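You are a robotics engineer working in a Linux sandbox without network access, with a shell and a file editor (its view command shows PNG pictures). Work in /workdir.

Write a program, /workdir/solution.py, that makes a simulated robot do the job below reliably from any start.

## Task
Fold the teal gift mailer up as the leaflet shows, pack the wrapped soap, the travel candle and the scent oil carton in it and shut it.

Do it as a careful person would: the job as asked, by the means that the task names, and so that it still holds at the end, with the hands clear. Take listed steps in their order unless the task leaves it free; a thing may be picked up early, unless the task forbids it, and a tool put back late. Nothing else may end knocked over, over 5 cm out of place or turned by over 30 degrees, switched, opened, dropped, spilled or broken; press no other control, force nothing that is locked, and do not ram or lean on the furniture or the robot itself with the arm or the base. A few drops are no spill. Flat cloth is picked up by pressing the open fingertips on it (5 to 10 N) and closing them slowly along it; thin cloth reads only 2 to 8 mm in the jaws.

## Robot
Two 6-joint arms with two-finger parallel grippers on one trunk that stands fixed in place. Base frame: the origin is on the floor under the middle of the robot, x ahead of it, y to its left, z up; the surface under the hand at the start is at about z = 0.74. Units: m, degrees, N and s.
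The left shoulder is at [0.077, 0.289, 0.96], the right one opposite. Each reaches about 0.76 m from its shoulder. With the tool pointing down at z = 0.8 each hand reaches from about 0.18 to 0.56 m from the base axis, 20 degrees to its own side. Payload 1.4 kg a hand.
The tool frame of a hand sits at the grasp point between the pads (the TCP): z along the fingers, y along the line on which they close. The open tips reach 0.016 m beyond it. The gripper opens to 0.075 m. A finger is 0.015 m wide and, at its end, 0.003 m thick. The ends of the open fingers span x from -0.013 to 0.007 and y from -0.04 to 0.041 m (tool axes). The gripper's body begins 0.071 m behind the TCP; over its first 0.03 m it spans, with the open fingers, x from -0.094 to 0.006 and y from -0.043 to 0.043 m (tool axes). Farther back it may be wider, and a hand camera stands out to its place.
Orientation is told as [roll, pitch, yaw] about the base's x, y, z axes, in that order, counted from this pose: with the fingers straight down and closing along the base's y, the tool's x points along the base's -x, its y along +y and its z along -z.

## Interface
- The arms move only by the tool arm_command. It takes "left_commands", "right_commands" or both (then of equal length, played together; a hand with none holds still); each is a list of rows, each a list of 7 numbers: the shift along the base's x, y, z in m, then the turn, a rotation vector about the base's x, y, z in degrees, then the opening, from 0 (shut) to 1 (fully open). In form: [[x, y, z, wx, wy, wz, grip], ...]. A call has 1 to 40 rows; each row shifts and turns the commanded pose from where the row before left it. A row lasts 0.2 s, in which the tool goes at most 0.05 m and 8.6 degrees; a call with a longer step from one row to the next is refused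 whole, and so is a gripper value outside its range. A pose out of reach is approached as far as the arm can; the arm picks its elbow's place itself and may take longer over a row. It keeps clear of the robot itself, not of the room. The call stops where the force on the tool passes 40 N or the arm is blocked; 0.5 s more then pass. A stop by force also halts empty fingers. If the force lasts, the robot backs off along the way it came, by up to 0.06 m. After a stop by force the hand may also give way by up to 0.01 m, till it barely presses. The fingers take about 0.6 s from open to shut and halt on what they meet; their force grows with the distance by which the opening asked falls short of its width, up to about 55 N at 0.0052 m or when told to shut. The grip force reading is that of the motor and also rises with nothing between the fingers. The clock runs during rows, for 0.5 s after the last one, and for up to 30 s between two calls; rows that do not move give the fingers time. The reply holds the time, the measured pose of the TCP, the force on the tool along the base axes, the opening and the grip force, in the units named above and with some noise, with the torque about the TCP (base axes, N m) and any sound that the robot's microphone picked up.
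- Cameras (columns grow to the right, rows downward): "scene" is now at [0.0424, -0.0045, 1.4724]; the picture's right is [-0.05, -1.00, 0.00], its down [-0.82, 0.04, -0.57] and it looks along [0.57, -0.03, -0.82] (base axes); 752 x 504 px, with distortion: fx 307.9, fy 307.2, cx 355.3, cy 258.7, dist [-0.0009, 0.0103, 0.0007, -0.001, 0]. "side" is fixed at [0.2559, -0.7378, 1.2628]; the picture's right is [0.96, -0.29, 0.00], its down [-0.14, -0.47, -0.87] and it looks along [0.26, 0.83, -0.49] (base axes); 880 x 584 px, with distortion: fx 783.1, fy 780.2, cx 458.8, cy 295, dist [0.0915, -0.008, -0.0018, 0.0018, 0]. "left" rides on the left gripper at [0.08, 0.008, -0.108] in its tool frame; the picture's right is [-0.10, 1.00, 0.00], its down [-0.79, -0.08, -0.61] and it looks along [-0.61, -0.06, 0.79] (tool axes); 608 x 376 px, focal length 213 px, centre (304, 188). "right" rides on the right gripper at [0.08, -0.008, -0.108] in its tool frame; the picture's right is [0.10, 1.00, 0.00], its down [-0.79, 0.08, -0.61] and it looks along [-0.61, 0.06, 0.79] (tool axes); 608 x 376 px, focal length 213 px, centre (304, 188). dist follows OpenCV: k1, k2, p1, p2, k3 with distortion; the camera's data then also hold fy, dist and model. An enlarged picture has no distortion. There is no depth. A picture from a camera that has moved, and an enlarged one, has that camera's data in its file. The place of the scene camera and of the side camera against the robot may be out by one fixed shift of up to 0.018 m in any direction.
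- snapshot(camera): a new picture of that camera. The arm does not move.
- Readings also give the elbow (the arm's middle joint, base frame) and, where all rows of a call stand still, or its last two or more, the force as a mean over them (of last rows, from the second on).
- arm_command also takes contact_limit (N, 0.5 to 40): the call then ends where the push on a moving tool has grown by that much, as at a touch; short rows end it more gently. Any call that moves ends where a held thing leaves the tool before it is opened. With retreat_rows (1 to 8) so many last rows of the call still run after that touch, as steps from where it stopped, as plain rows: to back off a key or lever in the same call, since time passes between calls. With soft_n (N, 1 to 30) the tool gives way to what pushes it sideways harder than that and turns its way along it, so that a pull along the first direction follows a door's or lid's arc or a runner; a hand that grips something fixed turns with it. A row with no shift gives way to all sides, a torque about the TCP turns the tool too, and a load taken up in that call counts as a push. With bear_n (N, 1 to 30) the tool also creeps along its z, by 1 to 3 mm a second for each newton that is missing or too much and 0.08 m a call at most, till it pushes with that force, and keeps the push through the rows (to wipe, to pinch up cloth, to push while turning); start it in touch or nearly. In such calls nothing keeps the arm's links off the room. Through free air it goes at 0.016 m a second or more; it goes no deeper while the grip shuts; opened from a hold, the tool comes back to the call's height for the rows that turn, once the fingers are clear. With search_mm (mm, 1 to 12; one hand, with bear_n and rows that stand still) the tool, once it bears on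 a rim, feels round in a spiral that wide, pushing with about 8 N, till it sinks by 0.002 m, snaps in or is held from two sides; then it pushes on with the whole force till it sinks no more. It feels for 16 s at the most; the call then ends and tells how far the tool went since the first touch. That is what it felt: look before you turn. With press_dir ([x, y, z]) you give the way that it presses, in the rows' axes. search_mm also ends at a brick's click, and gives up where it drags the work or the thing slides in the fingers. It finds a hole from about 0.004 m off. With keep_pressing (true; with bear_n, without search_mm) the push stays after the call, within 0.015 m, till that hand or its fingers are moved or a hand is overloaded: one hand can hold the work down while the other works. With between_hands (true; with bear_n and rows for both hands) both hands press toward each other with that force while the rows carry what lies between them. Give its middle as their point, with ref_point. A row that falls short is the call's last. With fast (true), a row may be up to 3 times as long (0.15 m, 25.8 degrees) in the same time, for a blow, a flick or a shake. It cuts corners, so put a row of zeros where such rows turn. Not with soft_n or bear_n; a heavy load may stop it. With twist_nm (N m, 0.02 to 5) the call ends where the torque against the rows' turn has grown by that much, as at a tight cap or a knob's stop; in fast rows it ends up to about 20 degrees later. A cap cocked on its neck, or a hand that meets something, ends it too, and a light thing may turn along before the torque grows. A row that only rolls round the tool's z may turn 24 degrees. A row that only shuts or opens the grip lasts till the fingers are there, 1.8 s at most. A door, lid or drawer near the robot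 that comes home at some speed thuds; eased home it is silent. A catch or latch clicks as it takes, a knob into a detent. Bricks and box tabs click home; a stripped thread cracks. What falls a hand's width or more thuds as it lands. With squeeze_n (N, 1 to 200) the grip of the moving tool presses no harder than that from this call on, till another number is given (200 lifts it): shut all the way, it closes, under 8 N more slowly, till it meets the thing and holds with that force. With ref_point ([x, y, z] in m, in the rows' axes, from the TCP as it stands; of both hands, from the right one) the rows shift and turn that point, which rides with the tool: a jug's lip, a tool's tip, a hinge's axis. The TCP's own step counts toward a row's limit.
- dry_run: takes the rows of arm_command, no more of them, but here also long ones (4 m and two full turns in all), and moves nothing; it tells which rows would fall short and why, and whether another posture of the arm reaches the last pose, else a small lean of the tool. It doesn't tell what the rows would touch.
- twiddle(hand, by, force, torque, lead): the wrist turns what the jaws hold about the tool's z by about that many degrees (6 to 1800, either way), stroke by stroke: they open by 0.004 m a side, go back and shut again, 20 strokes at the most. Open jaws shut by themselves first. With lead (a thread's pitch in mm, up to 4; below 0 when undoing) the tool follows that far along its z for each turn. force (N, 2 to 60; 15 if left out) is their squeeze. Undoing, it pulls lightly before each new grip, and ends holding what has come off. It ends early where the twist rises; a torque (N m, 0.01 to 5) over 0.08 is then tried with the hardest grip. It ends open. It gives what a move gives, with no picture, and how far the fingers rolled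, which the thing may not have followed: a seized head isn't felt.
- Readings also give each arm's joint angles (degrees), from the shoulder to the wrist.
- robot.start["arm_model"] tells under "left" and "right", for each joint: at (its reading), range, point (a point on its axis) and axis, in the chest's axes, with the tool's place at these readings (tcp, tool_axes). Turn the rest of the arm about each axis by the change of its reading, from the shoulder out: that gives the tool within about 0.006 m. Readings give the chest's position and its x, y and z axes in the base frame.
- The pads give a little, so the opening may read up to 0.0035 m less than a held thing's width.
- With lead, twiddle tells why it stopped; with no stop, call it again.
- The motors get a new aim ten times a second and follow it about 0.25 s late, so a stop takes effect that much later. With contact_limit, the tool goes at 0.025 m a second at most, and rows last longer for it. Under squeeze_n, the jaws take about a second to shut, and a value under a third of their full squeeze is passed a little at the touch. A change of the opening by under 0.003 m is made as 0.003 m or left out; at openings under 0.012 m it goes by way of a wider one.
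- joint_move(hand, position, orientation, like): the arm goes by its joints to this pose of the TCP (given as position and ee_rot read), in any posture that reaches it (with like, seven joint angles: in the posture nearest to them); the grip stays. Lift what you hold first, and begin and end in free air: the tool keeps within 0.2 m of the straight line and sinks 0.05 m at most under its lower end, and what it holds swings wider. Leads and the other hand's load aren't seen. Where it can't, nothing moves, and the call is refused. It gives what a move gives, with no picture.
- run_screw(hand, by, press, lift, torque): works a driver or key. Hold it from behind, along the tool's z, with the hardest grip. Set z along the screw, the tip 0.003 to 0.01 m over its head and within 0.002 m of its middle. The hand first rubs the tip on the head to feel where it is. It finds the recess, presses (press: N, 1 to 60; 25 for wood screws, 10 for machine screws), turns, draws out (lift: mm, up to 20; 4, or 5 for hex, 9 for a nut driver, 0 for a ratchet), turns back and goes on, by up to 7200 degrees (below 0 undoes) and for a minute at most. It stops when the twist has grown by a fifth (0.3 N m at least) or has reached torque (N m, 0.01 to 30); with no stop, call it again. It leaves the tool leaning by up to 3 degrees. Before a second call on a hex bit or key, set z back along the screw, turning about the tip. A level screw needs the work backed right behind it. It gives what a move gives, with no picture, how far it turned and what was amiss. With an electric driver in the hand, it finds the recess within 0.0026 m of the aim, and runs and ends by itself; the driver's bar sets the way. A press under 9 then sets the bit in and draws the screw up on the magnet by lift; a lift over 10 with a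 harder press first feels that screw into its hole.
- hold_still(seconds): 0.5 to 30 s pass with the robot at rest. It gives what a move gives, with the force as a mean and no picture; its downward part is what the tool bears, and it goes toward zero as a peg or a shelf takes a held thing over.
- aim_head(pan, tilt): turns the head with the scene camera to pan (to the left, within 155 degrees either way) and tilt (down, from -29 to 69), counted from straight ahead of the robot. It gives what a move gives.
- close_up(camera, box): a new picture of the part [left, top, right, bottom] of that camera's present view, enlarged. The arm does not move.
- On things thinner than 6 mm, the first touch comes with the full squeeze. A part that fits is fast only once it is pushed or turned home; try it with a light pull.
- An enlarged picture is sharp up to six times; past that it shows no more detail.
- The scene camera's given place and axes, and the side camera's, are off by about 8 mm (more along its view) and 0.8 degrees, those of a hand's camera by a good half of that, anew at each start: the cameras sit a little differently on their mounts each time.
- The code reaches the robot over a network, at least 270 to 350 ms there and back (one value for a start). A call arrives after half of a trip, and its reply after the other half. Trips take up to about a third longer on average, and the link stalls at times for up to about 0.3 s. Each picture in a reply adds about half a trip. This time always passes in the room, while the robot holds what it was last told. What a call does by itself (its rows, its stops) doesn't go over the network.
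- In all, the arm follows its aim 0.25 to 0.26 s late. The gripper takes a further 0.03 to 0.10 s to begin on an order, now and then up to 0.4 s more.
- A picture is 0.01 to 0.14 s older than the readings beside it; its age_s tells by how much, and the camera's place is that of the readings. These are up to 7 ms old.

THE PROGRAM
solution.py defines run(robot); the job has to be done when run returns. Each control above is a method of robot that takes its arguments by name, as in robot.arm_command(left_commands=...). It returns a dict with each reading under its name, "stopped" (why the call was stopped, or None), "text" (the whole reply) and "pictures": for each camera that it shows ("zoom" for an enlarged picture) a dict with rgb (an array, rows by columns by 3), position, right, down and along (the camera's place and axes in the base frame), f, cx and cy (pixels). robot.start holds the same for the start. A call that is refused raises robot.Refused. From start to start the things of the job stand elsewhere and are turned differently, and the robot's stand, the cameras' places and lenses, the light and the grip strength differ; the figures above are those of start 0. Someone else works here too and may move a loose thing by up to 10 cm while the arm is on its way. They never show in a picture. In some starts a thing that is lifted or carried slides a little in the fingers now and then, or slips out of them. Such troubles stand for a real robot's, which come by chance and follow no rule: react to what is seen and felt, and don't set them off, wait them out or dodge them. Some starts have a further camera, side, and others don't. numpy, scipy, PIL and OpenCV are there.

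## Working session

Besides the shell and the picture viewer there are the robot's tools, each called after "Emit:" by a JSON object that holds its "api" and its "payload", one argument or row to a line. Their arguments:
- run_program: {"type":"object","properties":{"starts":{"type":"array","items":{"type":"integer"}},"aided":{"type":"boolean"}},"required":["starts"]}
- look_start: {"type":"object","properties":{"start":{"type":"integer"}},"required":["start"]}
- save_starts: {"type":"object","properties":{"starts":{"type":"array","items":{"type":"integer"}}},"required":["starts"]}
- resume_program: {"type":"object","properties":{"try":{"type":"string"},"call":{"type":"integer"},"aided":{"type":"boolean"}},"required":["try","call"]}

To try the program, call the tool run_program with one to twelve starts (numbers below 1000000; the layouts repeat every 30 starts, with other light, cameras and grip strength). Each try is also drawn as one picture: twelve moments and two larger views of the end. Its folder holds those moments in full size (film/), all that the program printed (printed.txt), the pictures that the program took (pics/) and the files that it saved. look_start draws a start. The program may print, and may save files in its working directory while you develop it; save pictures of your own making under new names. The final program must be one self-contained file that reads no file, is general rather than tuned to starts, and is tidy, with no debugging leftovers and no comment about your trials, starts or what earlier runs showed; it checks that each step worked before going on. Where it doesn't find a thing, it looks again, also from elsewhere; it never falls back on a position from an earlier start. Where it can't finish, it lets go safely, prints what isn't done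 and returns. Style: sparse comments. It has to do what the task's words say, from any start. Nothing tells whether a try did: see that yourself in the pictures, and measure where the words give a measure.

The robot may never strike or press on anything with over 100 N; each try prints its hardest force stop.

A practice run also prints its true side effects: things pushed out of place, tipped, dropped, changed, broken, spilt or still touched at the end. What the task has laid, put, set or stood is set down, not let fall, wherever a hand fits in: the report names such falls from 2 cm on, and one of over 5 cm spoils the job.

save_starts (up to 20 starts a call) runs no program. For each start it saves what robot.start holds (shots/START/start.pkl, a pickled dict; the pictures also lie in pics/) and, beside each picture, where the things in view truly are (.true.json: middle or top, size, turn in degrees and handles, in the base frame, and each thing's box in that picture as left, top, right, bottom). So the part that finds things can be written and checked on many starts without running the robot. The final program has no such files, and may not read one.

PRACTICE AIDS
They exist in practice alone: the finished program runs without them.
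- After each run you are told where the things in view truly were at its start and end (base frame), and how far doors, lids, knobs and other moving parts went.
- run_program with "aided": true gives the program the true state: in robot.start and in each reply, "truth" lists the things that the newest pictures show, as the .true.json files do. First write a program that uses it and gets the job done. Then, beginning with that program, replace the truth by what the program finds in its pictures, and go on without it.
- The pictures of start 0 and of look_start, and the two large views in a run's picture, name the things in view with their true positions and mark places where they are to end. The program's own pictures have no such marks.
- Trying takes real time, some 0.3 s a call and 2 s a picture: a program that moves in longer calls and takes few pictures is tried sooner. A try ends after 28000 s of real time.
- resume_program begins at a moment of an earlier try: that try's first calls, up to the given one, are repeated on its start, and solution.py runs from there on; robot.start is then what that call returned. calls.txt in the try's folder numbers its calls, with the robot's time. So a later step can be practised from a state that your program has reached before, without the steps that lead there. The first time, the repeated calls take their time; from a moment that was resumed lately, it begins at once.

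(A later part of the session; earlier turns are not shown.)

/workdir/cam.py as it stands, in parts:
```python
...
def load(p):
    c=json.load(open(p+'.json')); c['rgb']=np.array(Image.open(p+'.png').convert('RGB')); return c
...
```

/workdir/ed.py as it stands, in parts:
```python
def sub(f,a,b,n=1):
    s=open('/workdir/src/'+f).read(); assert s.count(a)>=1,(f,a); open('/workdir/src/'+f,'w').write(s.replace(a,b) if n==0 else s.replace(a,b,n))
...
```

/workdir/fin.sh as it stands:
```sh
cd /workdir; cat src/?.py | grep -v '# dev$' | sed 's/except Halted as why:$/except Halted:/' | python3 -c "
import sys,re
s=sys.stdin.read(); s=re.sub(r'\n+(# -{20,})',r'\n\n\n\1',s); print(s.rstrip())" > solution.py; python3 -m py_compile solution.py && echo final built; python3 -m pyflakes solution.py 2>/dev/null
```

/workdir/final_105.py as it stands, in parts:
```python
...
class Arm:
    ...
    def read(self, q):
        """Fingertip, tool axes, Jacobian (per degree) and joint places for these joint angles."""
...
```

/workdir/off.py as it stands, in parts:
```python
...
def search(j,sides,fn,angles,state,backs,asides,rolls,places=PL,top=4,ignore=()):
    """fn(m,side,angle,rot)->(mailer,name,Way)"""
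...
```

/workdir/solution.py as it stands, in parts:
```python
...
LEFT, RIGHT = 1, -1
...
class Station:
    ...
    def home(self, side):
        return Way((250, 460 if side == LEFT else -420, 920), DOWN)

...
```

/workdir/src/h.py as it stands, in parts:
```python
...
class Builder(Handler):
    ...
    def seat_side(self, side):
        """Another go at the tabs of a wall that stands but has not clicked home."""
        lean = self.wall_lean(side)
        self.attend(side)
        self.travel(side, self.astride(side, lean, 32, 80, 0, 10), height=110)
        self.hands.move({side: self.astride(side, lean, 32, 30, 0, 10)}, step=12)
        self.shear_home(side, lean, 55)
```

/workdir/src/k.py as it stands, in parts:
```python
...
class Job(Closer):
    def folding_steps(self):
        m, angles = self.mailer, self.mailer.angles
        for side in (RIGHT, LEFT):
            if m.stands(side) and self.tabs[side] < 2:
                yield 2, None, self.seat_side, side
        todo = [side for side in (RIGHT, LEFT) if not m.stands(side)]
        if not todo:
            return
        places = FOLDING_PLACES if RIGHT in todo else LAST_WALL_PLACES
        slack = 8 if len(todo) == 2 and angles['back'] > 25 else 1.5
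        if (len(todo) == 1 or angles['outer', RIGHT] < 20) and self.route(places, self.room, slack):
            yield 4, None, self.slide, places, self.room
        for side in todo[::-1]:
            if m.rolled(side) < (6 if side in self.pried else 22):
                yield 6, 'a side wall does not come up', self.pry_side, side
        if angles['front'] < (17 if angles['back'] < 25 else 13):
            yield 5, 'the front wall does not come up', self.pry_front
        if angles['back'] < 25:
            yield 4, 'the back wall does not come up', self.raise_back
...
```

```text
truly, at the end (base frame, m): teal gift mailer middle [0.426, 0.177, 0.741], turned -87.0 degrees; wrapped soap middle [0.427, 0.135, 0.753], turned 3.0 degrees; teal gift mailer inside top [0.43, 0.178, 0.743], turned -87.0 degrees; travel candle middle [0.439, 0.19, 0.755], turned -52.0 degrees; scent oil carton middle [0.423, 0.229, 0.755], turned 5.0 degrees; teal gift mailer left front ear middle [0.391, 0.266, 0.768], turned to 89.5 degrees (shut 90.0, open 0.0); teal gift mailer left wall top middle [0.422, 0.267, 0.796], turned to 93.2 degrees (shut 90.0, open 0.0); teal gift mailer left outer wall middle [0.422, 0.271, 0.769], turned to 89.5 degrees (shut 90.0, open 0.0); teal gift mailer left inner wall middle [0.422, 0.264, 0.769], turned to 86.1 degrees (shut 90.0, open 0.0); teal gift mailer left lid wing middle [0.423, 0.259, 0.774], turned to 91.5 degrees (shut 90.0, open 0.0); teal gift mailer left back ear middle [0.452, 0.269, 0.767], turned to 89.5 degrees (shut 90.0, open 0.0); teal gift mailer front wall middle [0.372, 0.175, 0.769], turned to 89.1 degrees (shut 90.0, open 0.0); teal gift mailer tuck flap middle [0.375, 0.175, 0.768], turned to 88.4 degrees (shut 90.0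, open 0.0); teal gift mailer lid middle [0.427, 0.177, 0.794], turned to 91.2 degrees (shut 90.0, open 0.0); teal gift mailer back wall middle [0.48, 0.18, 0.769], turned to 91.3 degrees (shut 90.0, open 0.0); gift goods board middle [0.381, -0.099, 0.744], turned -24.0 degrees
truly, parts that move: teal gift mailer right front ear turns from 90 (shut) to 0 (open) degrees: -0 at the start, -38.7 to 171.9 on the way, 89.5 at the end; teal gift mailer front wall turns from 90 (shut) to 0 (open) degrees: 0 at the start, 0 to 150 on the way, 89.1 at the end; teal gift mailer right outer wall turns from 90 (shut) to 0 (open) degrees: -0 at the start, -0.1 to 90.5 on the way, 89.5 at the end; teal gift mailer right wall top turns from 90 (shut) to 0 (open) degrees: 0 at the start, 0 to 93.4 on the way, 92.2 at the end; teal gift mailer right inner wall turns from 90 (shut) to 0 (open) degrees: 0 at the start, 0 to 111.1 on the way, 87.1 at the end; teal gift mailer left front ear turns from 90 (shut) to 0 (open) degrees: -0 at the start, -38.7 to 152 on the way, 89.5 at the end; teal gift mailer right back ear turns from 90 (shut) to 0 (open) degrees: 0 at the start, -25.9 to 164.9 on the way, 89.5 at the end; teal gift mailer back wall turns from 90 (shut) to 0 (open) degrees: -0 at the start, -0.1 to 148.6 on the way, 91.3 at the end
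The mailer is folded, packed and shut.

start 247: the program ran to its end; ended at 1045 s after 454 calls; force stops 0; side effects: none; picture: runs/105_start247/film.png
truly, at the start (base frame, m): teal gift mailer middle [0.413, 0.17, 0.741], turned -123.0 degrees; wrapped soap middle [0.554, -0.14, 0.759], turned 137.0 degrees; teal gift mailer inside top [0.417, 0.168, 0.743], turned -123.0 degrees; travel candle middle [0.486, -0.199, 0.761], turned 134.0 degrees; scent oil carton middle [0.43, -0.263, 0.761], turned 129.0 degrees; teal gift mailer right front ear middle [0.284, 0.118, 0.741], turned to -0.0 degrees (shut 90.0, open 0.0); teal gift mailer right wall top middle [0.331, 0.042, 0.741], turned to 0.0 degrees (shut 90.0, open 0.0); teal gift mailer right inner wall middle [0.315, 0.017, 0.741], turned to 0.0 degrees (shut 90.0, open 0.0); teal gift mailer right outer wall middle [0.348, 0.068, 0.741], turned to -0.0 degrees (shut 90.0, open 0.0); teal gift mailer front wall middle [0.345, 0.214, 0.741], turned to 0.0 degrees (shut 90.0, open 0.0); teal gift mailer right back ear middle [0.419, 0.031, 0.741], turned to 0.0 degrees (shut 90.0, open 0.0); teal gift mailer back wall middle [0.482, 0.125, 0.741], turned to -0.0 degrees (shut 90.0, open 0.0); teal gift mailer right lid wing middle [0.494, -0.004, 0.741], turned to 0.0 degrees (shut 90.0, open 0.0); teal gift mailer left front ear middle [0.407, 0.309, 0.741], turned to -0.0 degrees (shut 90.0, open 0.0); teal gift mailer left outer wall middle [0.479, 0.271, 0.741], turned to -0.0 degrees (shut 90.0, open 0.0); teal gift mailer lid middle [0.549, 0.082, 0.741], turned to -0.0 degrees (shut 90.0, open 0.0)
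truly, at the end (base frame, m): teal gift mailer middle [0.412, 0.09, 0.741], turned -88.0 degrees; wrapped soap middle [0.42, 0.044, 0.753], turned -178.0 degrees; teal gift mailer inside top [0.416, 0.09, 0.743], turned -88.0 degrees; travel candle middle [0.429, 0.103, 0.755], turned 125.0 degrees; scent oil carton middle [0.414, 0.145, 0.755], turned -175.0 degrees; teal gift mailer left wall top middle [0.409, 0.18, 0.796], turned to 93.3 degrees (shut 90.0, open 0.0); teal gift mailer left front ear middle [0.378, 0.179, 0.768], turned to 89.5 degrees (shut 90.0, open 0.0); teal gift mailer left outer wall middle [0.409, 0.184, 0.769], turned to 89.5 degrees (shut 90.0, open 0.0); teal gift mailer left inner wall middle [0.409, 0.176, 0.769], turned to 85.9 degrees (shut 90.0, open 0.0); teal gift mailer left lid wing middle [0.41, 0.172, 0.774], turned to 91.4 degrees (shut 90.0, open 0.0); gift goods board middle [0.489, -0.202, 0.744], turned 134.0 degrees; teal gift mailer left back ear middle [0.439, 0.181, 0.767], turned to 89.5 degrees (shut 90.0, open 0.0); teal gift mailer front wall middle [0.358, 0.088, 0.769], turned to 89.2 degrees (shut 90.0, open 0.0); teal gift mailer tuck flap middle [0.361, 0.088, 0.768], turned to 88.3 degrees (shut 90.0, open 0.0); teal gift mailer lid middle [0.413, 0.09, 0.794], turned to 91.3 degrees (shut 90.0, open 0.0)
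truly, parts that move: teal gift mailer right front ear turns from 90 (shut) to 0 (open) degrees: -0 at the start, -35 to 170.1 on the way, 89.5 at the end; teal gift mailer right wall top turns from 90 (shut) to 0 (open) degrees: 0 at the start, -0.5 to 90.8 on the way, 81.3 at the end; teal gift mailer right inner wall turns from 90 (shut) to 0 (open) degrees: 0 at the start, -0.1 to 109.4 on the way, 97.8 at the end; teal gift mailer right outer wall turns from 90 (shut) to 0 (open) degrees: -0 at the start, -0.1 to 90.9 on the way, 89.6 at the end; teal gift mailer front wall turns from 90 (shut) to 0 (open) degrees: 0 at the start, 0 to 149.4 on the way, 89.2 at the end; teal gift mailer right back ear turns from 90 (shut) to 0 (open) degrees: 0 at the start, -25.1 to 162.6 on the way, 89.5 at the end; teal gift mailer back wall turns from 90 (shut) to 0 (open) degrees: -0 at the start, -0 to 148.3 on the way, 91.3 at the end; teal gift mailer right lid wing turns from 90 (shut) to 0 (open) degrees: 0 at the start, 0 to 172 on the way, 91 at the end
The mailer is folded, packed and shut.

start 248: the program ran to its end; ended at 1066 s after 459 calls; force stops 1, the hardest at 40 N; side effects: none; picture: runs/105_start248/film.png
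truly, at the start (base frame, m): teal gift mailer middle [0.454, 0.151, 0.741], turned -71.0 degrees; wrapped soap middle [0.524, -0.142, 0.759], turned -63.0 degrees; teal gift mailer inside top [0.458, 0.152, 0.743], turned -71.0 degrees; travel candle middle [0.607, -0.108, 0.761], turned -66.0 degrees; scent oil carton middle [0.682, -0.066, 0.761], turned -71.0 degrees; teal gift mailer left front ear middle [0.34, 0.231, 0.741], turned to -0.0 degrees (shut 90.0, open 0.0); teal gift mailer front wall middle [0.377, 0.124, 0.741], turned to 0.0 degrees (shut 90.0, open 0.0); teal gift mailer left outer wall middle [0.413, 0.265, 0.741], turned to -0.0 degrees (shut 90.0, open 0.0); teal gift mailer left wall top middle [0.403, 0.294, 0.741], turned to 0.0 degrees (shut 90.0, open 0.0); teal gift mailer left inner wall middle [0.393, 0.323, 0.741], turned to 0.0 degrees (shut 90.0, open 0.0); teal gift mailer left back ear middle [0.492, 0.285, 0.741], turned to 0.0 degrees (shut 90.0, open 0.0); teal gift mailer back wall middle [0.531, 0.178, 0.741], turned to -0.0 degrees (shut 90.0, open 0.0); teal gift mailer right front ear middle [0.416, 0.017, 0.741], turned to -0.0 degrees (shut 90.0, open 0.0); teal gift mailer right outer wall middle [0.494, 0.037, 0.741], turned to -0.0 degrees (shut 90.0, open 0.0); teal gift mailer left lid wing middle [0.573, 0.301, 0.741], turned to 0.0 degrees (shut 90.0, open 0.0); teal gift mailer right wall top middle [0.505, 0.008, 0.741], turned to 0.0 degrees (shut 90.0, open 0.0)
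truly, at the end (base frame, m): teal gift mailer middle [0.426, 0.088, 0.741], turned -88.0 degrees; wrapped soap middle [0.428, 0.043, 0.753], turned -177.0 degrees; teal gift mailer inside top [0.43, 0.088, 0.743], turned -88.0 degrees; travel candle middle [0.443, 0.101, 0.755], turned -81.0 degrees; scent oil carton middle [0.422, 0.144, 0.755], turned -177.0 degrees; teal gift mailer left front ear middle [0.392, 0.176, 0.768], turned to 89.5 degrees (shut 90.0, open 0.0); teal gift mailer left wall top middle [0.422, 0.178, 0.796], turned to 91.9 degrees (shut 90.0, open 0.0); teal gift mailer left outer wall middle [0.422, 0.181, 0.769], turned to 89.5 degrees (shut 90.0, open 0.0); teal gift mailer left inner wall middle [0.423, 0.174, 0.769], turned to 87.3 degrees (shut 90.0, open 0.0); teal gift mailer left lid wing middle [0.423, 0.169, 0.774], turned to 90.5 degrees (shut 90.0, open 0.0); teal gift mailer left back ear middle [0.452, 0.179, 0.767], turned to 89.5 degrees (shut 90.0, open 0.0); teal gift mailer front wall middle [0.372, 0.085, 0.769], turned to 89.1 degrees (shut 90.0, open 0.0); teal gift mailer tuck flap middle [0.375, 0.086, 0.768], turned to 88.3 degrees (shut 90.0, open 0.0); teal gift mailer lid middle [0.426, 0.088, 0.794], turned to 91.2 degrees (shut 90.0, open 0.0)
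truly, parts that move: teal gift mailer left front ear turns from 90 (shut) to 0 (open) degrees: -0 at the start, -35.9 to 153.3 on the way, 89.5 at the end; teal gift mailer front wall turns from 90 (shut) to 0 (open) degrees: 0 at the start, 0 to 149.7 on the way, 89.1 at the end; teal gift mailer left outer wall turns from 90 (shut) to 0 (open) degrees: -0 at the start, -0.1 to 90.5 on the way, 89.5 at the end; teal gift mailer left wall top turns from 90 (shut) to 0 (open) degrees: 0 at the start, 0 to 98.7 on the way, 91.9 at the end; teal gift mailer left inner wall turns from 90 (shut) to 0 (open) degrees: 0 at the start, 0 to 107.5 on the way, 87.3 at the end; teal gift mailer left back ear turns from 90 (shut) to 0 (open) degrees: 0 at the start, -30.6 to 171.9 on the way, 89.5 at the end; teal gift mailer back wall turns from 90 (shut) to 0 (open) degrees: -0 at the start, -0.1 to 150 on the way, 91.3 at the end; teal gift mailer right front ear turns from 90 (shut) to 0 (open) degrees: -0 at the start, -35.9 to 172 on the way, 89.5 at the end
The mailer is folded, packed and shut.

start 249: the program ran to its end; ended at 1084 s after 475 calls; force stops 0; side effects: none; picture: runs/105_start249/film.png
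truly, at the start (base frame, m): teal gift mailer middle [0.437, 0.034, 0.741], turned -137.0 degrees; wrapped soap middle [0.315, -0.282, 0.759], turned -102.0 degrees; teal gift mailer inside top [0.44, 0.031, 0.743], turned -137.0 degrees; travel candle middle [0.401, -0.309, 0.761], turned -105.0 degrees; scent oil carton middle [0.485, -0.324, 0.761], turned -110.0 degrees; teal gift mailer right front ear middle [0.299, 0.015, 0.741], turned to -0.0 degrees (shut 90.0, open 0.0); teal gift mailer right wall top middle [0.326, -0.069, 0.741], turned to 0.0 degrees (shut 90.0, open 0.0); teal gift mailer right outer wall middle [0.348, -0.048, 0.741], turned to -0.0 degrees (shut 90.0, open 0.0); teal gift mailer right inner wall middle [0.304, -0.09, 0.741], turned to 0.0 degrees (shut 90.0, open 0.0); teal gift mailer front wall middle [0.382, 0.093, 0.741], turned to 0.0 degrees (shut 90.0, open 0.0); teal gift mailer right back ear middle [0.408, -0.102, 0.741], turned to 0.0 degrees (shut 90.0, open 0.0); gift goods board middle [0.402, -0.305, 0.744], turned -105.0 degrees; teal gift mailer back wall middle [0.493, -0.026, 0.741], turned to -0.0 degrees (shut 90.0, open 0.0); teal gift mailer right lid wing middle [0.473, -0.155, 0.741], turned to 0.0 degrees (shut 90.0, open 0.0); teal gift mailer left front ear middle [0.466, 0.17, 0.741], turned to -0.0 degrees (shut 90.0, open 0.0); teal gift mailer left outer wall middle [0.526, 0.116, 0.741], turned to -0.0 degrees (shut 90.0, open 0.0)
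truly, at the end (base frame, m): teal gift mailer middle [0.417, 0.089, 0.741], turned -86.0 degrees; wrapped soap middle [0.417, 0.04, 0.753], turned -174.0 degrees; teal gift mailer inside top [0.421, 0.089, 0.743], turned -86.0 degrees; travel candle middle [0.433, 0.099, 0.755], turned -97.0 degrees; scent oil carton middle [0.411, 0.139, 0.755], turned -173.0 degrees; gift goods board middle [0.402, -0.305, 0.744], turned -105.0 degrees; teal gift mailer left wall top middle [0.411, 0.179, 0.796], turned to 93.1 degrees (shut 90.0, open 0.0); teal gift mailer left front ear middle [0.381, 0.177, 0.768], turned to 89.5 degrees (shut 90.0, open 0.0); teal gift mailer left outer wall middle [0.411, 0.182, 0.769], turned to 89.5 degrees (shut 90.0, open 0.0); teal gift mailer left inner wall middle [0.412, 0.175, 0.769], turned to 86.1 degrees (shut 90.0, open 0.0); teal gift mailer left lid wing middle [0.412, 0.168, 0.774], turned to 97.3 degrees (shut 90.0, open 0.0); teal gift mailer left back ear middle [0.441, 0.18, 0.767], turned to 89.5 degrees (shut 90.0, open 0.0); teal gift mailer front wall middle [0.362, 0.085, 0.769], turned to 89.1 degrees (shut 90.0, open 0.0); teal gift mailer tuck flap middle [0.366, 0.085, 0.768], turned to 88.3 degrees (shut 90.0, open 0.0); teal gift mailer lid middle [0.417, 0.089, 0.794], turned to 91.2 degrees (shut 90.0, open 0.0)
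truly, parts that move: teal gift mailer right front ear turns from 90 (shut) to 0 (open) degrees: -0 at the start, -35.7 to 168.3 on the way, 89.5 at the end; teal gift mailer right wall top turns from 90 (shut) to 0 (open) degrees: 0 at the start, 0 to 90.1 on the way, 86.9 at the end; teal gift mailer right outer wall turns from 90 (shut) to 0 (open) degrees: -0 at the start, -0.1 to 91 on the way, 89.5 at the end; teal gift mailer right inner wall turns from 90 (shut) to 0 (open) degrees: 0 at the start, -0.1 to 109.9 on the way, 92.3 at the end; teal gift mailer front wall turns from 90 (shut) to 0 (open) degrees: 0 at the start, 0 to 149.7 on the way, 89.1 at the end; teal gift mailer right back ear turns from 90 (shut) to 0 (open) degrees: 0 at the start, -23.8 to 164.6 on the way, 89.5 at the end; teal gift mailer back wall turns from 90 (shut) to 0 (open) degrees: -0 at the start, -0 to 147.7 on the way, 91.3 at the end; teal gift mailer right lid wing turns from 90 (shut) to 0 (open) degrees: 0 at the start, 0 to 172 on the way, 92 at the end
The mailer is folded, packed and shut.

start 250: the program ran to its end; ended at 1123 s after 482 calls; force stops 1, the hardest at 40 N; side effects: none; picture: runs/105_start250/film.png
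truly, at the start (base frame, m): teal gift mailer middle [0.322, 0.096, 0.741], turned -50.0 degrees; wrapped soap middle [0.399, -0.338, 0.759], turned 22.0 degrees; teal gift mailer inside top [0.325, 0.099, 0.743], turned -50.0 degrees; travel candle middle [0.373, -0.252, 0.761], turned 19.0 degrees; scent oil carton middle [0.339, -0.174, 0.761], turned 14.0 degrees; teal gift mailer front wall middle [0.26, 0.044, 0.741], turned to 0.0 degrees (shut 90.0, open 0.0); teal gift mailer right front ear middle [0.333, -0.042, 0.741], turned to -0.0 degrees (shut 90.0, open 0.0); teal gift mailer right outer wall middle [0.4, 0.003, 0.741], turned to -0.0 degrees (shut 90.0, open 0.0); teal gift mailer left front ear middle [0.188, 0.132, 0.741], turned to -0.0 degrees (shut 90.0, open 0.0); teal gift mailer right wall top middle [0.419, -0.021, 0.741], turned to 0.0 degrees (shut 90.0, open 0.0); teal gift mailer left outer wall middle [0.245, 0.189, 0.741], turned to -0.0 degrees (shut 90.0, open 0.0); teal gift mailer back wall middle [0.385, 0.148, 0.741], turned to -0.0 degrees (shut 90.0, open 0.0); teal gift mailer right inner wall middle [0.439, -0.044, 0.741], turned to 0.0 degrees (shut 90.0, open 0.0); teal gift mailer right back ear middle [0.457, 0.06, 0.741], turned to 0.0 degrees (shut 90.0, open 0.0); teal gift mailer left wall top middle [0.225, 0.213, 0.741], turned to -0.0 degrees (shut 90.0, open 0.0); gift goods board middle [0.37, -0.253, 0.744], turned 19.0 degrees
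truly, at the end (base frame, m): teal gift mailer middle [0.418, 0.09, 0.741], turned -88.0 degrees; wrapped soap middle [0.419, 0.047, 0.753], turned 3.0 degrees; teal gift mailer inside top [0.422, 0.09, 0.743], turned -88.0 degrees; travel candle middle [0.432, 0.102, 0.755], turned 15.0 degrees; scent oil carton middle [0.417, 0.144, 0.755], turned 3.0 degrees; gift goods board middle [0.37, -0.253, 0.744], turned 19.0 degrees; teal gift mailer left front ear middle [0.385, 0.179, 0.768], turned to 89.5 degrees (shut 90.0, open 0.0); teal gift mailer left wall top middle [0.415, 0.18, 0.796], turned to 93.2 degrees (shut 90.0, open 0.0); teal gift mailer left outer wall middle [0.415, 0.184, 0.769], turned to 89.5 degrees (shut 90.0, open 0.0); teal gift mailer left inner wall middle [0.415, 0.177, 0.769], turned to 86.0 degrees (shut 90.0, open 0.0); teal gift mailer left lid wing middle [0.416, 0.172, 0.774], turned to 91.6 degrees (shut 90.0, open 0.0); teal gift mailer left back ear middle [0.445, 0.181, 0.767], turned to 89.5 degrees (shut 90.0, open 0.0); teal gift mailer front wall middle [0.364, 0.089, 0.769], turned to 89.1 degrees (shut 90.0, open 0.0); teal gift mailer tuck flap middle [0.367, 0.089, 0.768], turned to 88.4 degrees (shut 90.0, open 0.0); teal gift mailer lid middle [0.418, 0.09, 0.794], turned to 91.2 degrees (shut 90.0, open 0.0)
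truly, parts that move: teal gift mailer front wall turns from 90 (shut) to 0 (open) degrees: 0 at the start, 0 to 148 on the way, 89.1 at the end; teal gift mailer right front ear turns from 90 (shut) to 0 (open) degrees: -0 at the start, -29.5 to 163.8 on the way, 89.5 at the end; teal gift mailer right outer wall turns from 90 (shut) to 0 (open) degrees: -0 at the start, -0.1 to 91.1 on the way, 89.5 at the end; teal gift mailer left front ear turns from 90 (shut) to 0 (open) degrees: -0 at the start, -29.5 to 152.9 on the way, 89.5 at the end; teal gift mailer right wall top turns from 90 (shut) to 0 (open) degrees: 0 at the start, -0.3 to 86.2 on the way, 86.2 at the end; teal gift mailer left outer wall turns from 90 (shut) to 0 (open) degrees: -0 at the start, -0.1 to 90.5 on the way, 89.5 at the end; teal gift mailer back wall turns from 90 (shut) to 0 (open) degrees: -0 at the start, -0.1 to 147.8 on the way, 91.3 at the end; teal gift mailer right inner wall turns from 90 (shut) to 0 (open) degrees: 0 at the start, 0 to 110.7 on the way, 93.1 at the end
The mailer is folded, packed and shut.

start 251: the program ran to its end; ended at 1043 s after 440 calls; force stops 0; side effects: none; picture: runs/105_start251/film.png
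truly, at the start (base frame, m): teal gift mailer middle [0.363, 0.286, 0.741], turned -64.0 degrees; wrapped soap middle [0.519, -0.092, 0.759], turned 105.0 degrees; teal gift mailer inside top [0.367, 0.288, 0.743], turned -64.0 degrees; travel candle middle [0.43, -0.108, 0.761], turned 102.0 degrees; scent oil carton middle [0.348, -0.133, 0.761], turned 97.0 degrees; teal gift mailer front wall middle [0.29, 0.251, 0.741], turned to 0.0 degrees (shut 90.0, open 0.0); teal gift mailer left front ear middle [0.242, 0.354, 0.741], turned to -0.0 degrees (shut 90.0, open 0.0); teal gift mailer right front ear middle [0.34, 0.149, 0.741], turned to -0.0 degrees (shut 90.0, open 0.0); teal gift mailer left outer wall middle [0.311, 0.395, 0.741], turned to -0.0 degrees (shut 90.0, open 0.0); teal gift mailer right outer wall middle [0.416, 0.177, 0.741], turned to -0.0 degrees (shut 90.0, open 0.0); teal gift mailer back wall middle [0.437, 0.322, 0.741], turned to -0.0 degrees (shut 90.0, open 0.0); teal gift mailer left wall top middle [0.297, 0.423, 0.741], turned to 0.0 degrees (shut 90.0, open 0.0); teal gift mailer right wall top middle [0.429, 0.149, 0.741], turned to 0.0 degrees (shut 90.0, open 0.0); teal gift mailer left back ear middle [0.386, 0.423, 0.741], turned to 0.0 degrees (shut 90.0, open 0.0); teal gift mailer right back ear middle [0.485, 0.219, 0.741], turned to 0.0 degrees (shut 90.0, open 0.0); teal gift mailer left inner wall middle [0.284, 0.45, 0.741], turned to 0.0 degrees (shut 90.0, open 0.0)
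truly, at the end (base frame, m): teal gift mailer middle [0.41, 0.091, 0.741], turned -90.0 degrees; wrapped soap middle [0.411, 0.049, 0.753], turned 1.0 degrees; teal gift mailer inside top [0.414, 0.091, 0.743], turned -90.0 degrees; travel candle middle [0.427, 0.104, 0.755], turned 75.0 degrees; scent oil carton middle [0.414, 0.147, 0.755], turned 3.0 degrees; teal gift mailer left front ear middle [0.38, 0.181, 0.768], turned to 89.5 degrees (shut 90.0, open 0.0); teal gift mailer left wall top middle [0.411, 0.181, 0.796], turned to 91.1 degrees (shut 90.0, open 0.0); teal gift mailer left outer wall middle [0.411, 0.185, 0.769], turned to 89.5 degrees (shut 90.0, open 0.0); teal gift mailer left inner wall middle [0.411, 0.178, 0.769], turned to 88.2 degrees (shut 90.0, open 0.0); teal gift mailer left lid wing middle [0.411, 0.172, 0.774], turned to 94.2 degrees (shut 90.0, open 0.0); teal gift mailer left back ear middle [0.441, 0.181, 0.767], turned to 89.5 degrees (shut 90.0, open 0.0); teal gift mailer front wall middle [0.356, 0.092, 0.769], turned to 89.3 degrees (shut 90.0, open 0.0); teal gift mailer tuck flap middle [0.359, 0.092, 0.768], turned to 88.1 degrees (shut 90.0, open 0.0); gift goods board middle [0.431, -0.111, 0.744], turned 102.0 degrees; teal gift mailer lid middle [0.411, 0.091, 0.794], turned to 91.4 degrees (shut 90.0, open 0.0)
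truly, parts that move: teal gift mailer front wall turns from 90 (shut) to 0 (open) degrees: 0 at the start, 0 to 150 on the way, 89.3 at the end; teal gift mailer left front ear turns from 90 (shut) to 0 (open) degrees: -0 at the start, -37.1 to 153.1 on the way, 89.5 at the end; teal gift mailer right front ear turns from 90 (shut) to 0 (open) degrees: -0 at the start, -37.1 to 170.1 on the way, 89.5 at the end; teal gift mailer left outer wall turns from 90 (shut) to 0 (open) degrees: -0 at the start, -0.1 to 90.5 on the way, 89.5 at the end; teal gift mailer right outer wall turns from 90 (shut) to 0 (open) degrees: -0 at the start, -0.1 to 90.5 on the way, 89.5 at the end; teal gift mailer back wall turns from 90 (shut) to 0 (open) degrees: -0 at the start, -0 to 150.2 on the way, 91.1 at the end; teal gift mailer left wall top turns from 90 (shut) to 0 (open) degrees: 0 at the start, -0.1 to 98.3 on the way, 91.1 at the end; teal gift mailer right wall top turns from 90 (shut) to 0 (open) degrees: 0 at the start, 0 to 92.4 on the way, 83.8 at the end
The mailer is folded, packed and shut.

start 276: the program ran to its end; ended at 1120 s after 482 calls; force stops 0; side effects: none; picture: runs/105_start276/film.png
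truly, at the start (base frame, m): teal gift mailer middle [0.384, 0.332, 0.741], turned -63.0 degrees; wrapped soap middle [0.345, -0.182, 0.759], turned -21.0 degrees; teal gift mailer inside top [0.387, 0.334, 0.743], turned -63.0 degrees; travel candle middle [0.384, -0.101, 0.761], turned -24.0 degrees; scent oil carton middle [0.412, -0.02, 0.761], turned -29.0 degrees; teal gift mailer right front ear middle [0.363, 0.194, 0.741], turned to -0.0 degrees (shut 90.0, open 0.0); teal gift mailer front wall middle [0.311, 0.295, 0.741], turned to 0.0 degrees (shut 90.0, open 0.0); teal gift mailer right outer wall middle [0.438, 0.224, 0.741], turned to -0.0 degrees (shut 90.0, open 0.0); teal gift mailer right wall top middle [0.452, 0.196, 0.741], turned to 0.0 degrees (shut 90.0, open 0.0); teal gift mailer right inner wall middle [0.466, 0.169, 0.741], turned to 0.0 degrees (shut 90.0, open 0.0); teal gift mailer right back ear middle [0.506, 0.267, 0.741], turned to 0.0 degrees (shut 90.0, open 0.0); teal gift mailer back wall middle [0.456, 0.369, 0.741], turned to -0.0 degrees (shut 90.0, open 0.0); teal gift mailer left front ear middle [0.261, 0.397, 0.741], turned to -0.0 degrees (shut 90.0, open 0.0); teal gift mailer left outer wall middle [0.329, 0.44, 0.741], turned to -0.0 degrees (shut 90.0, open 0.0); teal gift mailer left wall top middle [0.315, 0.467, 0.741], turned to 0.0 degrees (shut 90.0, open 0.0); teal gift mailer left back ear middle [0.404, 0.469, 0.741], turned to 0.0 degrees (shut 90.0, open 0.0)
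truly, at the end (base frame, m): teal gift mailer middle [0.421, 0.163, 0.741], turned -84.0 degrees; wrapped soap middle [0.426, 0.125, 0.753], turned 5.0 degrees; teal gift mailer inside top [0.425, 0.163, 0.743], turned -84.0 degrees; travel candle middle [0.434, 0.18, 0.755], turned -50.0 degrees; scent oil carton middle [0.417, 0.223, 0.755], turned 7.0 degrees; teal gift mailer left front ear middle [0.382, 0.249, 0.768], turned to 89.5 degrees (shut 90.0, open 0.0); teal gift mailer left wall top middle [0.412, 0.253, 0.797], turned to 86.1 degrees (shut 90.0, open 0.0); teal gift mailer left outer wall middle [0.412, 0.256, 0.769], turned to 89.5 degrees (shut 90.0, open 0.0); teal gift mailer left inner wall middle [0.413, 0.249, 0.77], turned to 93.2 degrees (shut 90.0, open 0.0); teal gift mailer left lid wing middle [0.414, 0.244, 0.774], turned to 92.5 degrees (shut 90.0, open 0.0); teal gift mailer left back ear middle [0.442, 0.256, 0.767], turned to 89.5 degrees (shut 90.0, open 0.0); teal gift mailer front wall middle [0.367, 0.157, 0.769], turned to 89.1 degrees (shut 90.0, open 0.0); teal gift mailer tuck flap middle [0.37, 0.158, 0.768], turned to 88.4 degrees (shut 90.0, open 0.0); teal gift mailer lid middle [0.422, 0.163, 0.794], turned to 91.2 degrees (shut 90.0, open 0.0); gift goods board middle [0.381, -0.099, 0.744], turned -24.0 degrees; teal gift mailer back wall middle [0.474, 0.168, 0.769], turned to 91.3 degrees (shut 90.0, open 0.0)
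truly, parts that move: teal gift mailer right front ear turns from 90 (shut) to 0 (open) degrees: -0 at the start, -27.2 to 171.7 on the way, 89.5 at the end; teal gift mailer front wall turns from 90 (shut) to 0 (open) degrees: 0 at the start, 0 to 147 on the way, 89.1 at the end; teal gift mailer right outer wall turns from 90 (shut) to 0 (open) degrees: -0 at the start, -0.1 to 91 on the way, 89.5 at the end; teal gift mailer right wall top turns from 90 (shut) to 0 (open) degrees: 0 at the start, 0 to 94.9 on the way, 93.6 at the end; teal gift mailer right inner wall turns from 90 (shut) to 0 (open) degrees: 0 at the start, 0 to 111.2 on the way, 85.6 at the end; teal gift mailer right back ear turns from 90 (shut) to 0 (open) degrees: 0 at the start, -25.9 to 165.9 on the way, 89.5 at the end; teal gift mailer back wall turns from 90 (shut) to 0 (open) degrees: -0 at the start, -0 to 148.6 on the way, 91.3 at the end; teal gift mailer left front ear turns from 90 (shut) to 0 (open) degrees: -0 at the start, -27.2 to 150.8 on the way, 89.5 at the end
The mailer is folded, packed and shut.
```

View /workdir/runs/105_start240/film.png

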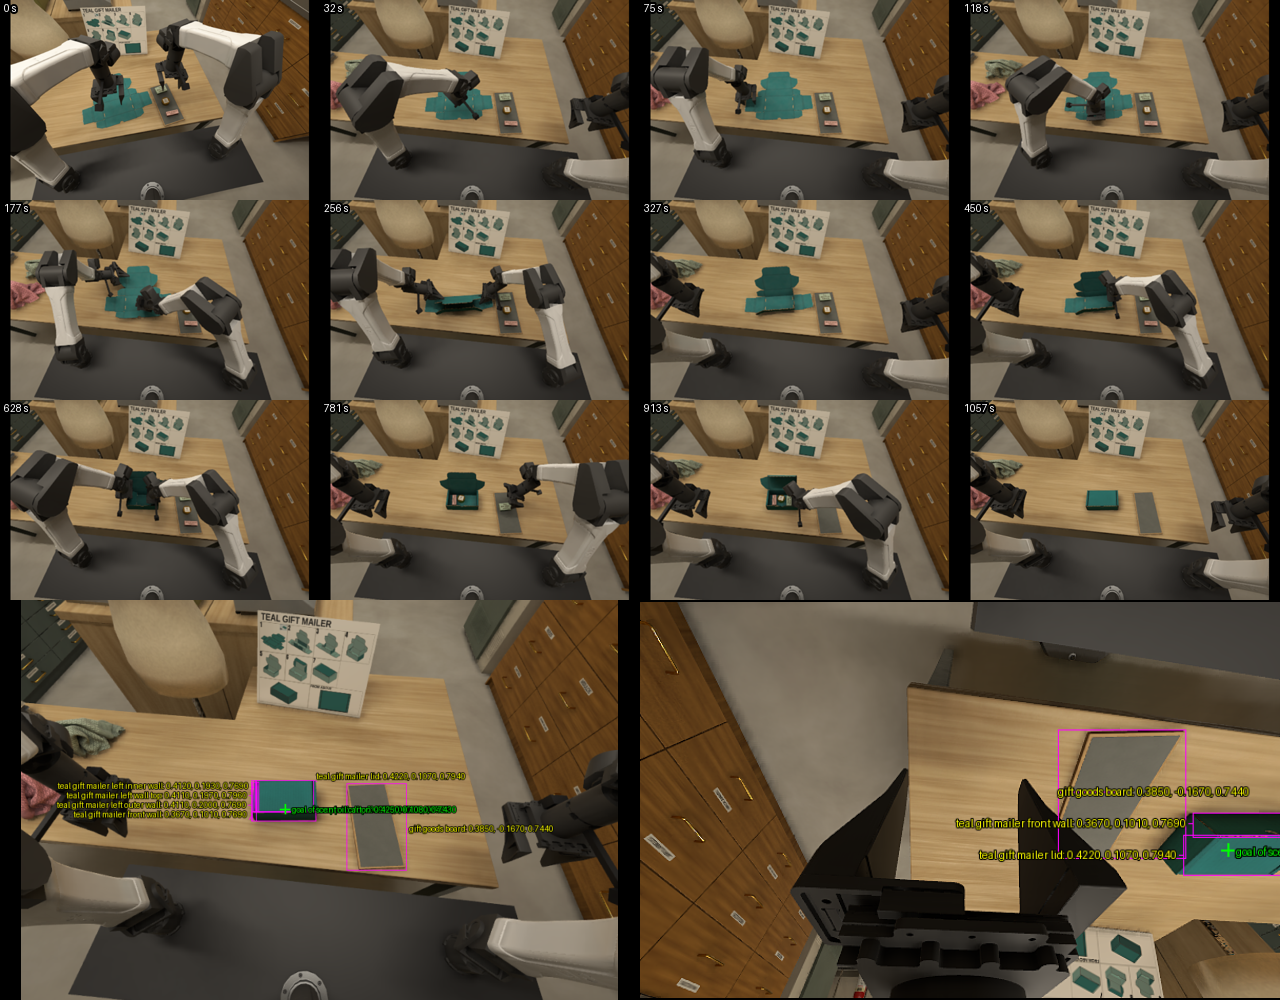

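```bash
cd /workdir; rm -rf src_105; cp -r src src_105; python3 - <<'E'
import glob,re
rows=[]
for f in sorted(glob.glob('runs/09[4-9]_*/printed.txt')+glob.glob('runs/101_*/printed.txt')):
    t=open(f).read(); end=re.search(r'END.*',t)
    for m in re.finditer(r'== (roll|seat)_side(-?)\d.*?(?=\n==)',t,re.S):
        s='R' if m[2] else 'L'; top=None; seq=[]; z=None
        for l in m[0].split('\n'):
            if l.startswith('  look'): continue
            k=re.search(s+r'to=(\d+)',l)
            if k: top=int(k[1])
            k=re.match(r'  tilt (\d+)',l)
            if k: seq.append(top)
            k=re.match(r'  pinched \S+ .:\[\s*\S+\s+\S+\s+(\d+)',l)
            if k: z=int(k[1])
        e=end and re.search(s+r'to=(\d+)',end[0])
        if seq and seq[0]: rows.append((m[1],s,len(seq),top,int(e[1]) if e else 0,z,seq))
import collections
g=collections.defaultdict(list)
for r in rows: g[r[:3]].append(r)
for k in sorted(g): print(k,len(g[k]),' '.join(f'{r[3]}>{r[4]}' for r in sorted(g[k],key=lambda r:r[3])))
for r in rows:
    if r[0]=='seat': print(r)
E
```

```text
('roll', 'L', 3) 23 86>86 87>89 87>93 87>92 88>92 88>92 89>92 89>93 89>92 90>92 90>92 90>93 90>94 90>91 90>92 90>93 90>92 91>90 91>90 92>92 92>93 93>92 93>93
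('roll', 'R', 3) 11 81>94 82>94 82>94 82>95 82>84 82>92 82>88 82>94 83>93 84>93 85>92
('roll', 'R', 4) 12 81>83 82>93 82>94 82>94 82>90 82>94 82>94 83>83 83>84 84>88 84>86 85>95
('roll', 'R', 5) 1 79>76
('seat', 'L', 3) 1 93>93
('seat', 'L', 4) 1 93>92
('seat', 'R', 4) 1 91>94
('seat', 'L', 3, 93, 93, 15, [81, 88, 95])
('seat', 'R', 4, 91, 94, 10, [70, 79, 88, 91])
('seat', 'L', 4, 93, 92, 14, [72, 78, 87, 94])
```

```bash
cd /workdir && python3 - <<'E'
import glob,re,pickle,os,collections
g=collections.defaultdict(list)
for d in sorted(glob.glob('runs/09[89]_*')):
    cks=sorted(((pickle.load(open(f,'rb')),os.path.basename(f)[3:-4]) for f in glob.glob(d+'/ck_*.pkl')),key=lambda c:c[0]['n'])
    def top(c):
        t=c['truth']; return t['teal gift mailer right wall top']['now']
    for (a,n),(b,_) in zip(cks,cks[1:]):
        if top(a)>70 and abs(top(b)-top(a))>1.5: g[re.sub(r'\d$','',n)].append(f'{top(a):.0f}>{top(b):.0f}')
for k,v in g.items(): print(k,len(v),' '.join(v))
E
grep -n "def shear_home" -A42 src/h.py | grep -v '# dev$' | sed -n 14,24p
```

```text
crease_lid 19 85>93 84>95 81>94 82>94 86>91 84>94 93>95 82>94 82>95 82>90 83>92 83>95 87>95 83>88 84>95 83>95 83>95 86>92 84>88
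tuck_in 3 91>95 86>93 74>76
slide 1 79>78
222-            raise Halted('the side wall is not in the jaws')
223-        m.angles.update(locked(side))
224-        if hands.tip(-side)[2] < TABLE + 50:
225-            self.park(-side)
226-        for tilt in (0, 9, 14, 18, 22):
227-            home = hands.clicks >= 2
228-            hands.move({side: self.shearing(side, lean, tilt, along, height, squeeze)}, step=5, rest=1)
230-            if home and tilt > 10:
231-                break
232-        if not hands.clicks:
233-            # A wall that has not locked springs against the jaws, and would take the box up with them.
```

```bash
cd /workdir && python3 - <<'E'
from ed import *
sub('h.py',"            home = hands.clicks >= 2\n","            clicks = hands.clicks\n")
sub('h.py',"            if home and tilt > 10:","            if hands.clicks == clicks >= 2 and tilt > 10:")
sub('h.py','"""Another go at the tabs of a wall that stands but has not clicked home."""','"""Another go at the tabs of a wall that stands but is not all the way down."""')
sub('k.py',"""        if not todo:
            return
""","""        if not todo:
            # The first wall only goes right home once the second holds the box square.
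            yield 1, None, self.seat_side, RIGHT
            return
""")
E
sh fin.sh && python3 lint.py; diff final_105.py solution.py; cp solution.py final_106.py
```

```text
final built
1417c1417
<             home = hands.clicks >= 2
---
>             clicks = hands.clicks
1419c1419
<             if home and tilt > 10:
---
>             if hands.clicks == clicks >= 2 and tilt > 10:
1499c1499
<         """Another go at the tabs of a wall that stands but has not clicked home."""
---
>         """Another go at the tabs of a wall that stands but is not all the way down."""
1945a1946,1947
>             # The first wall only goes right home once the second holds the box square.
>             yield 1, None, self.seat_side, RIGHT
```

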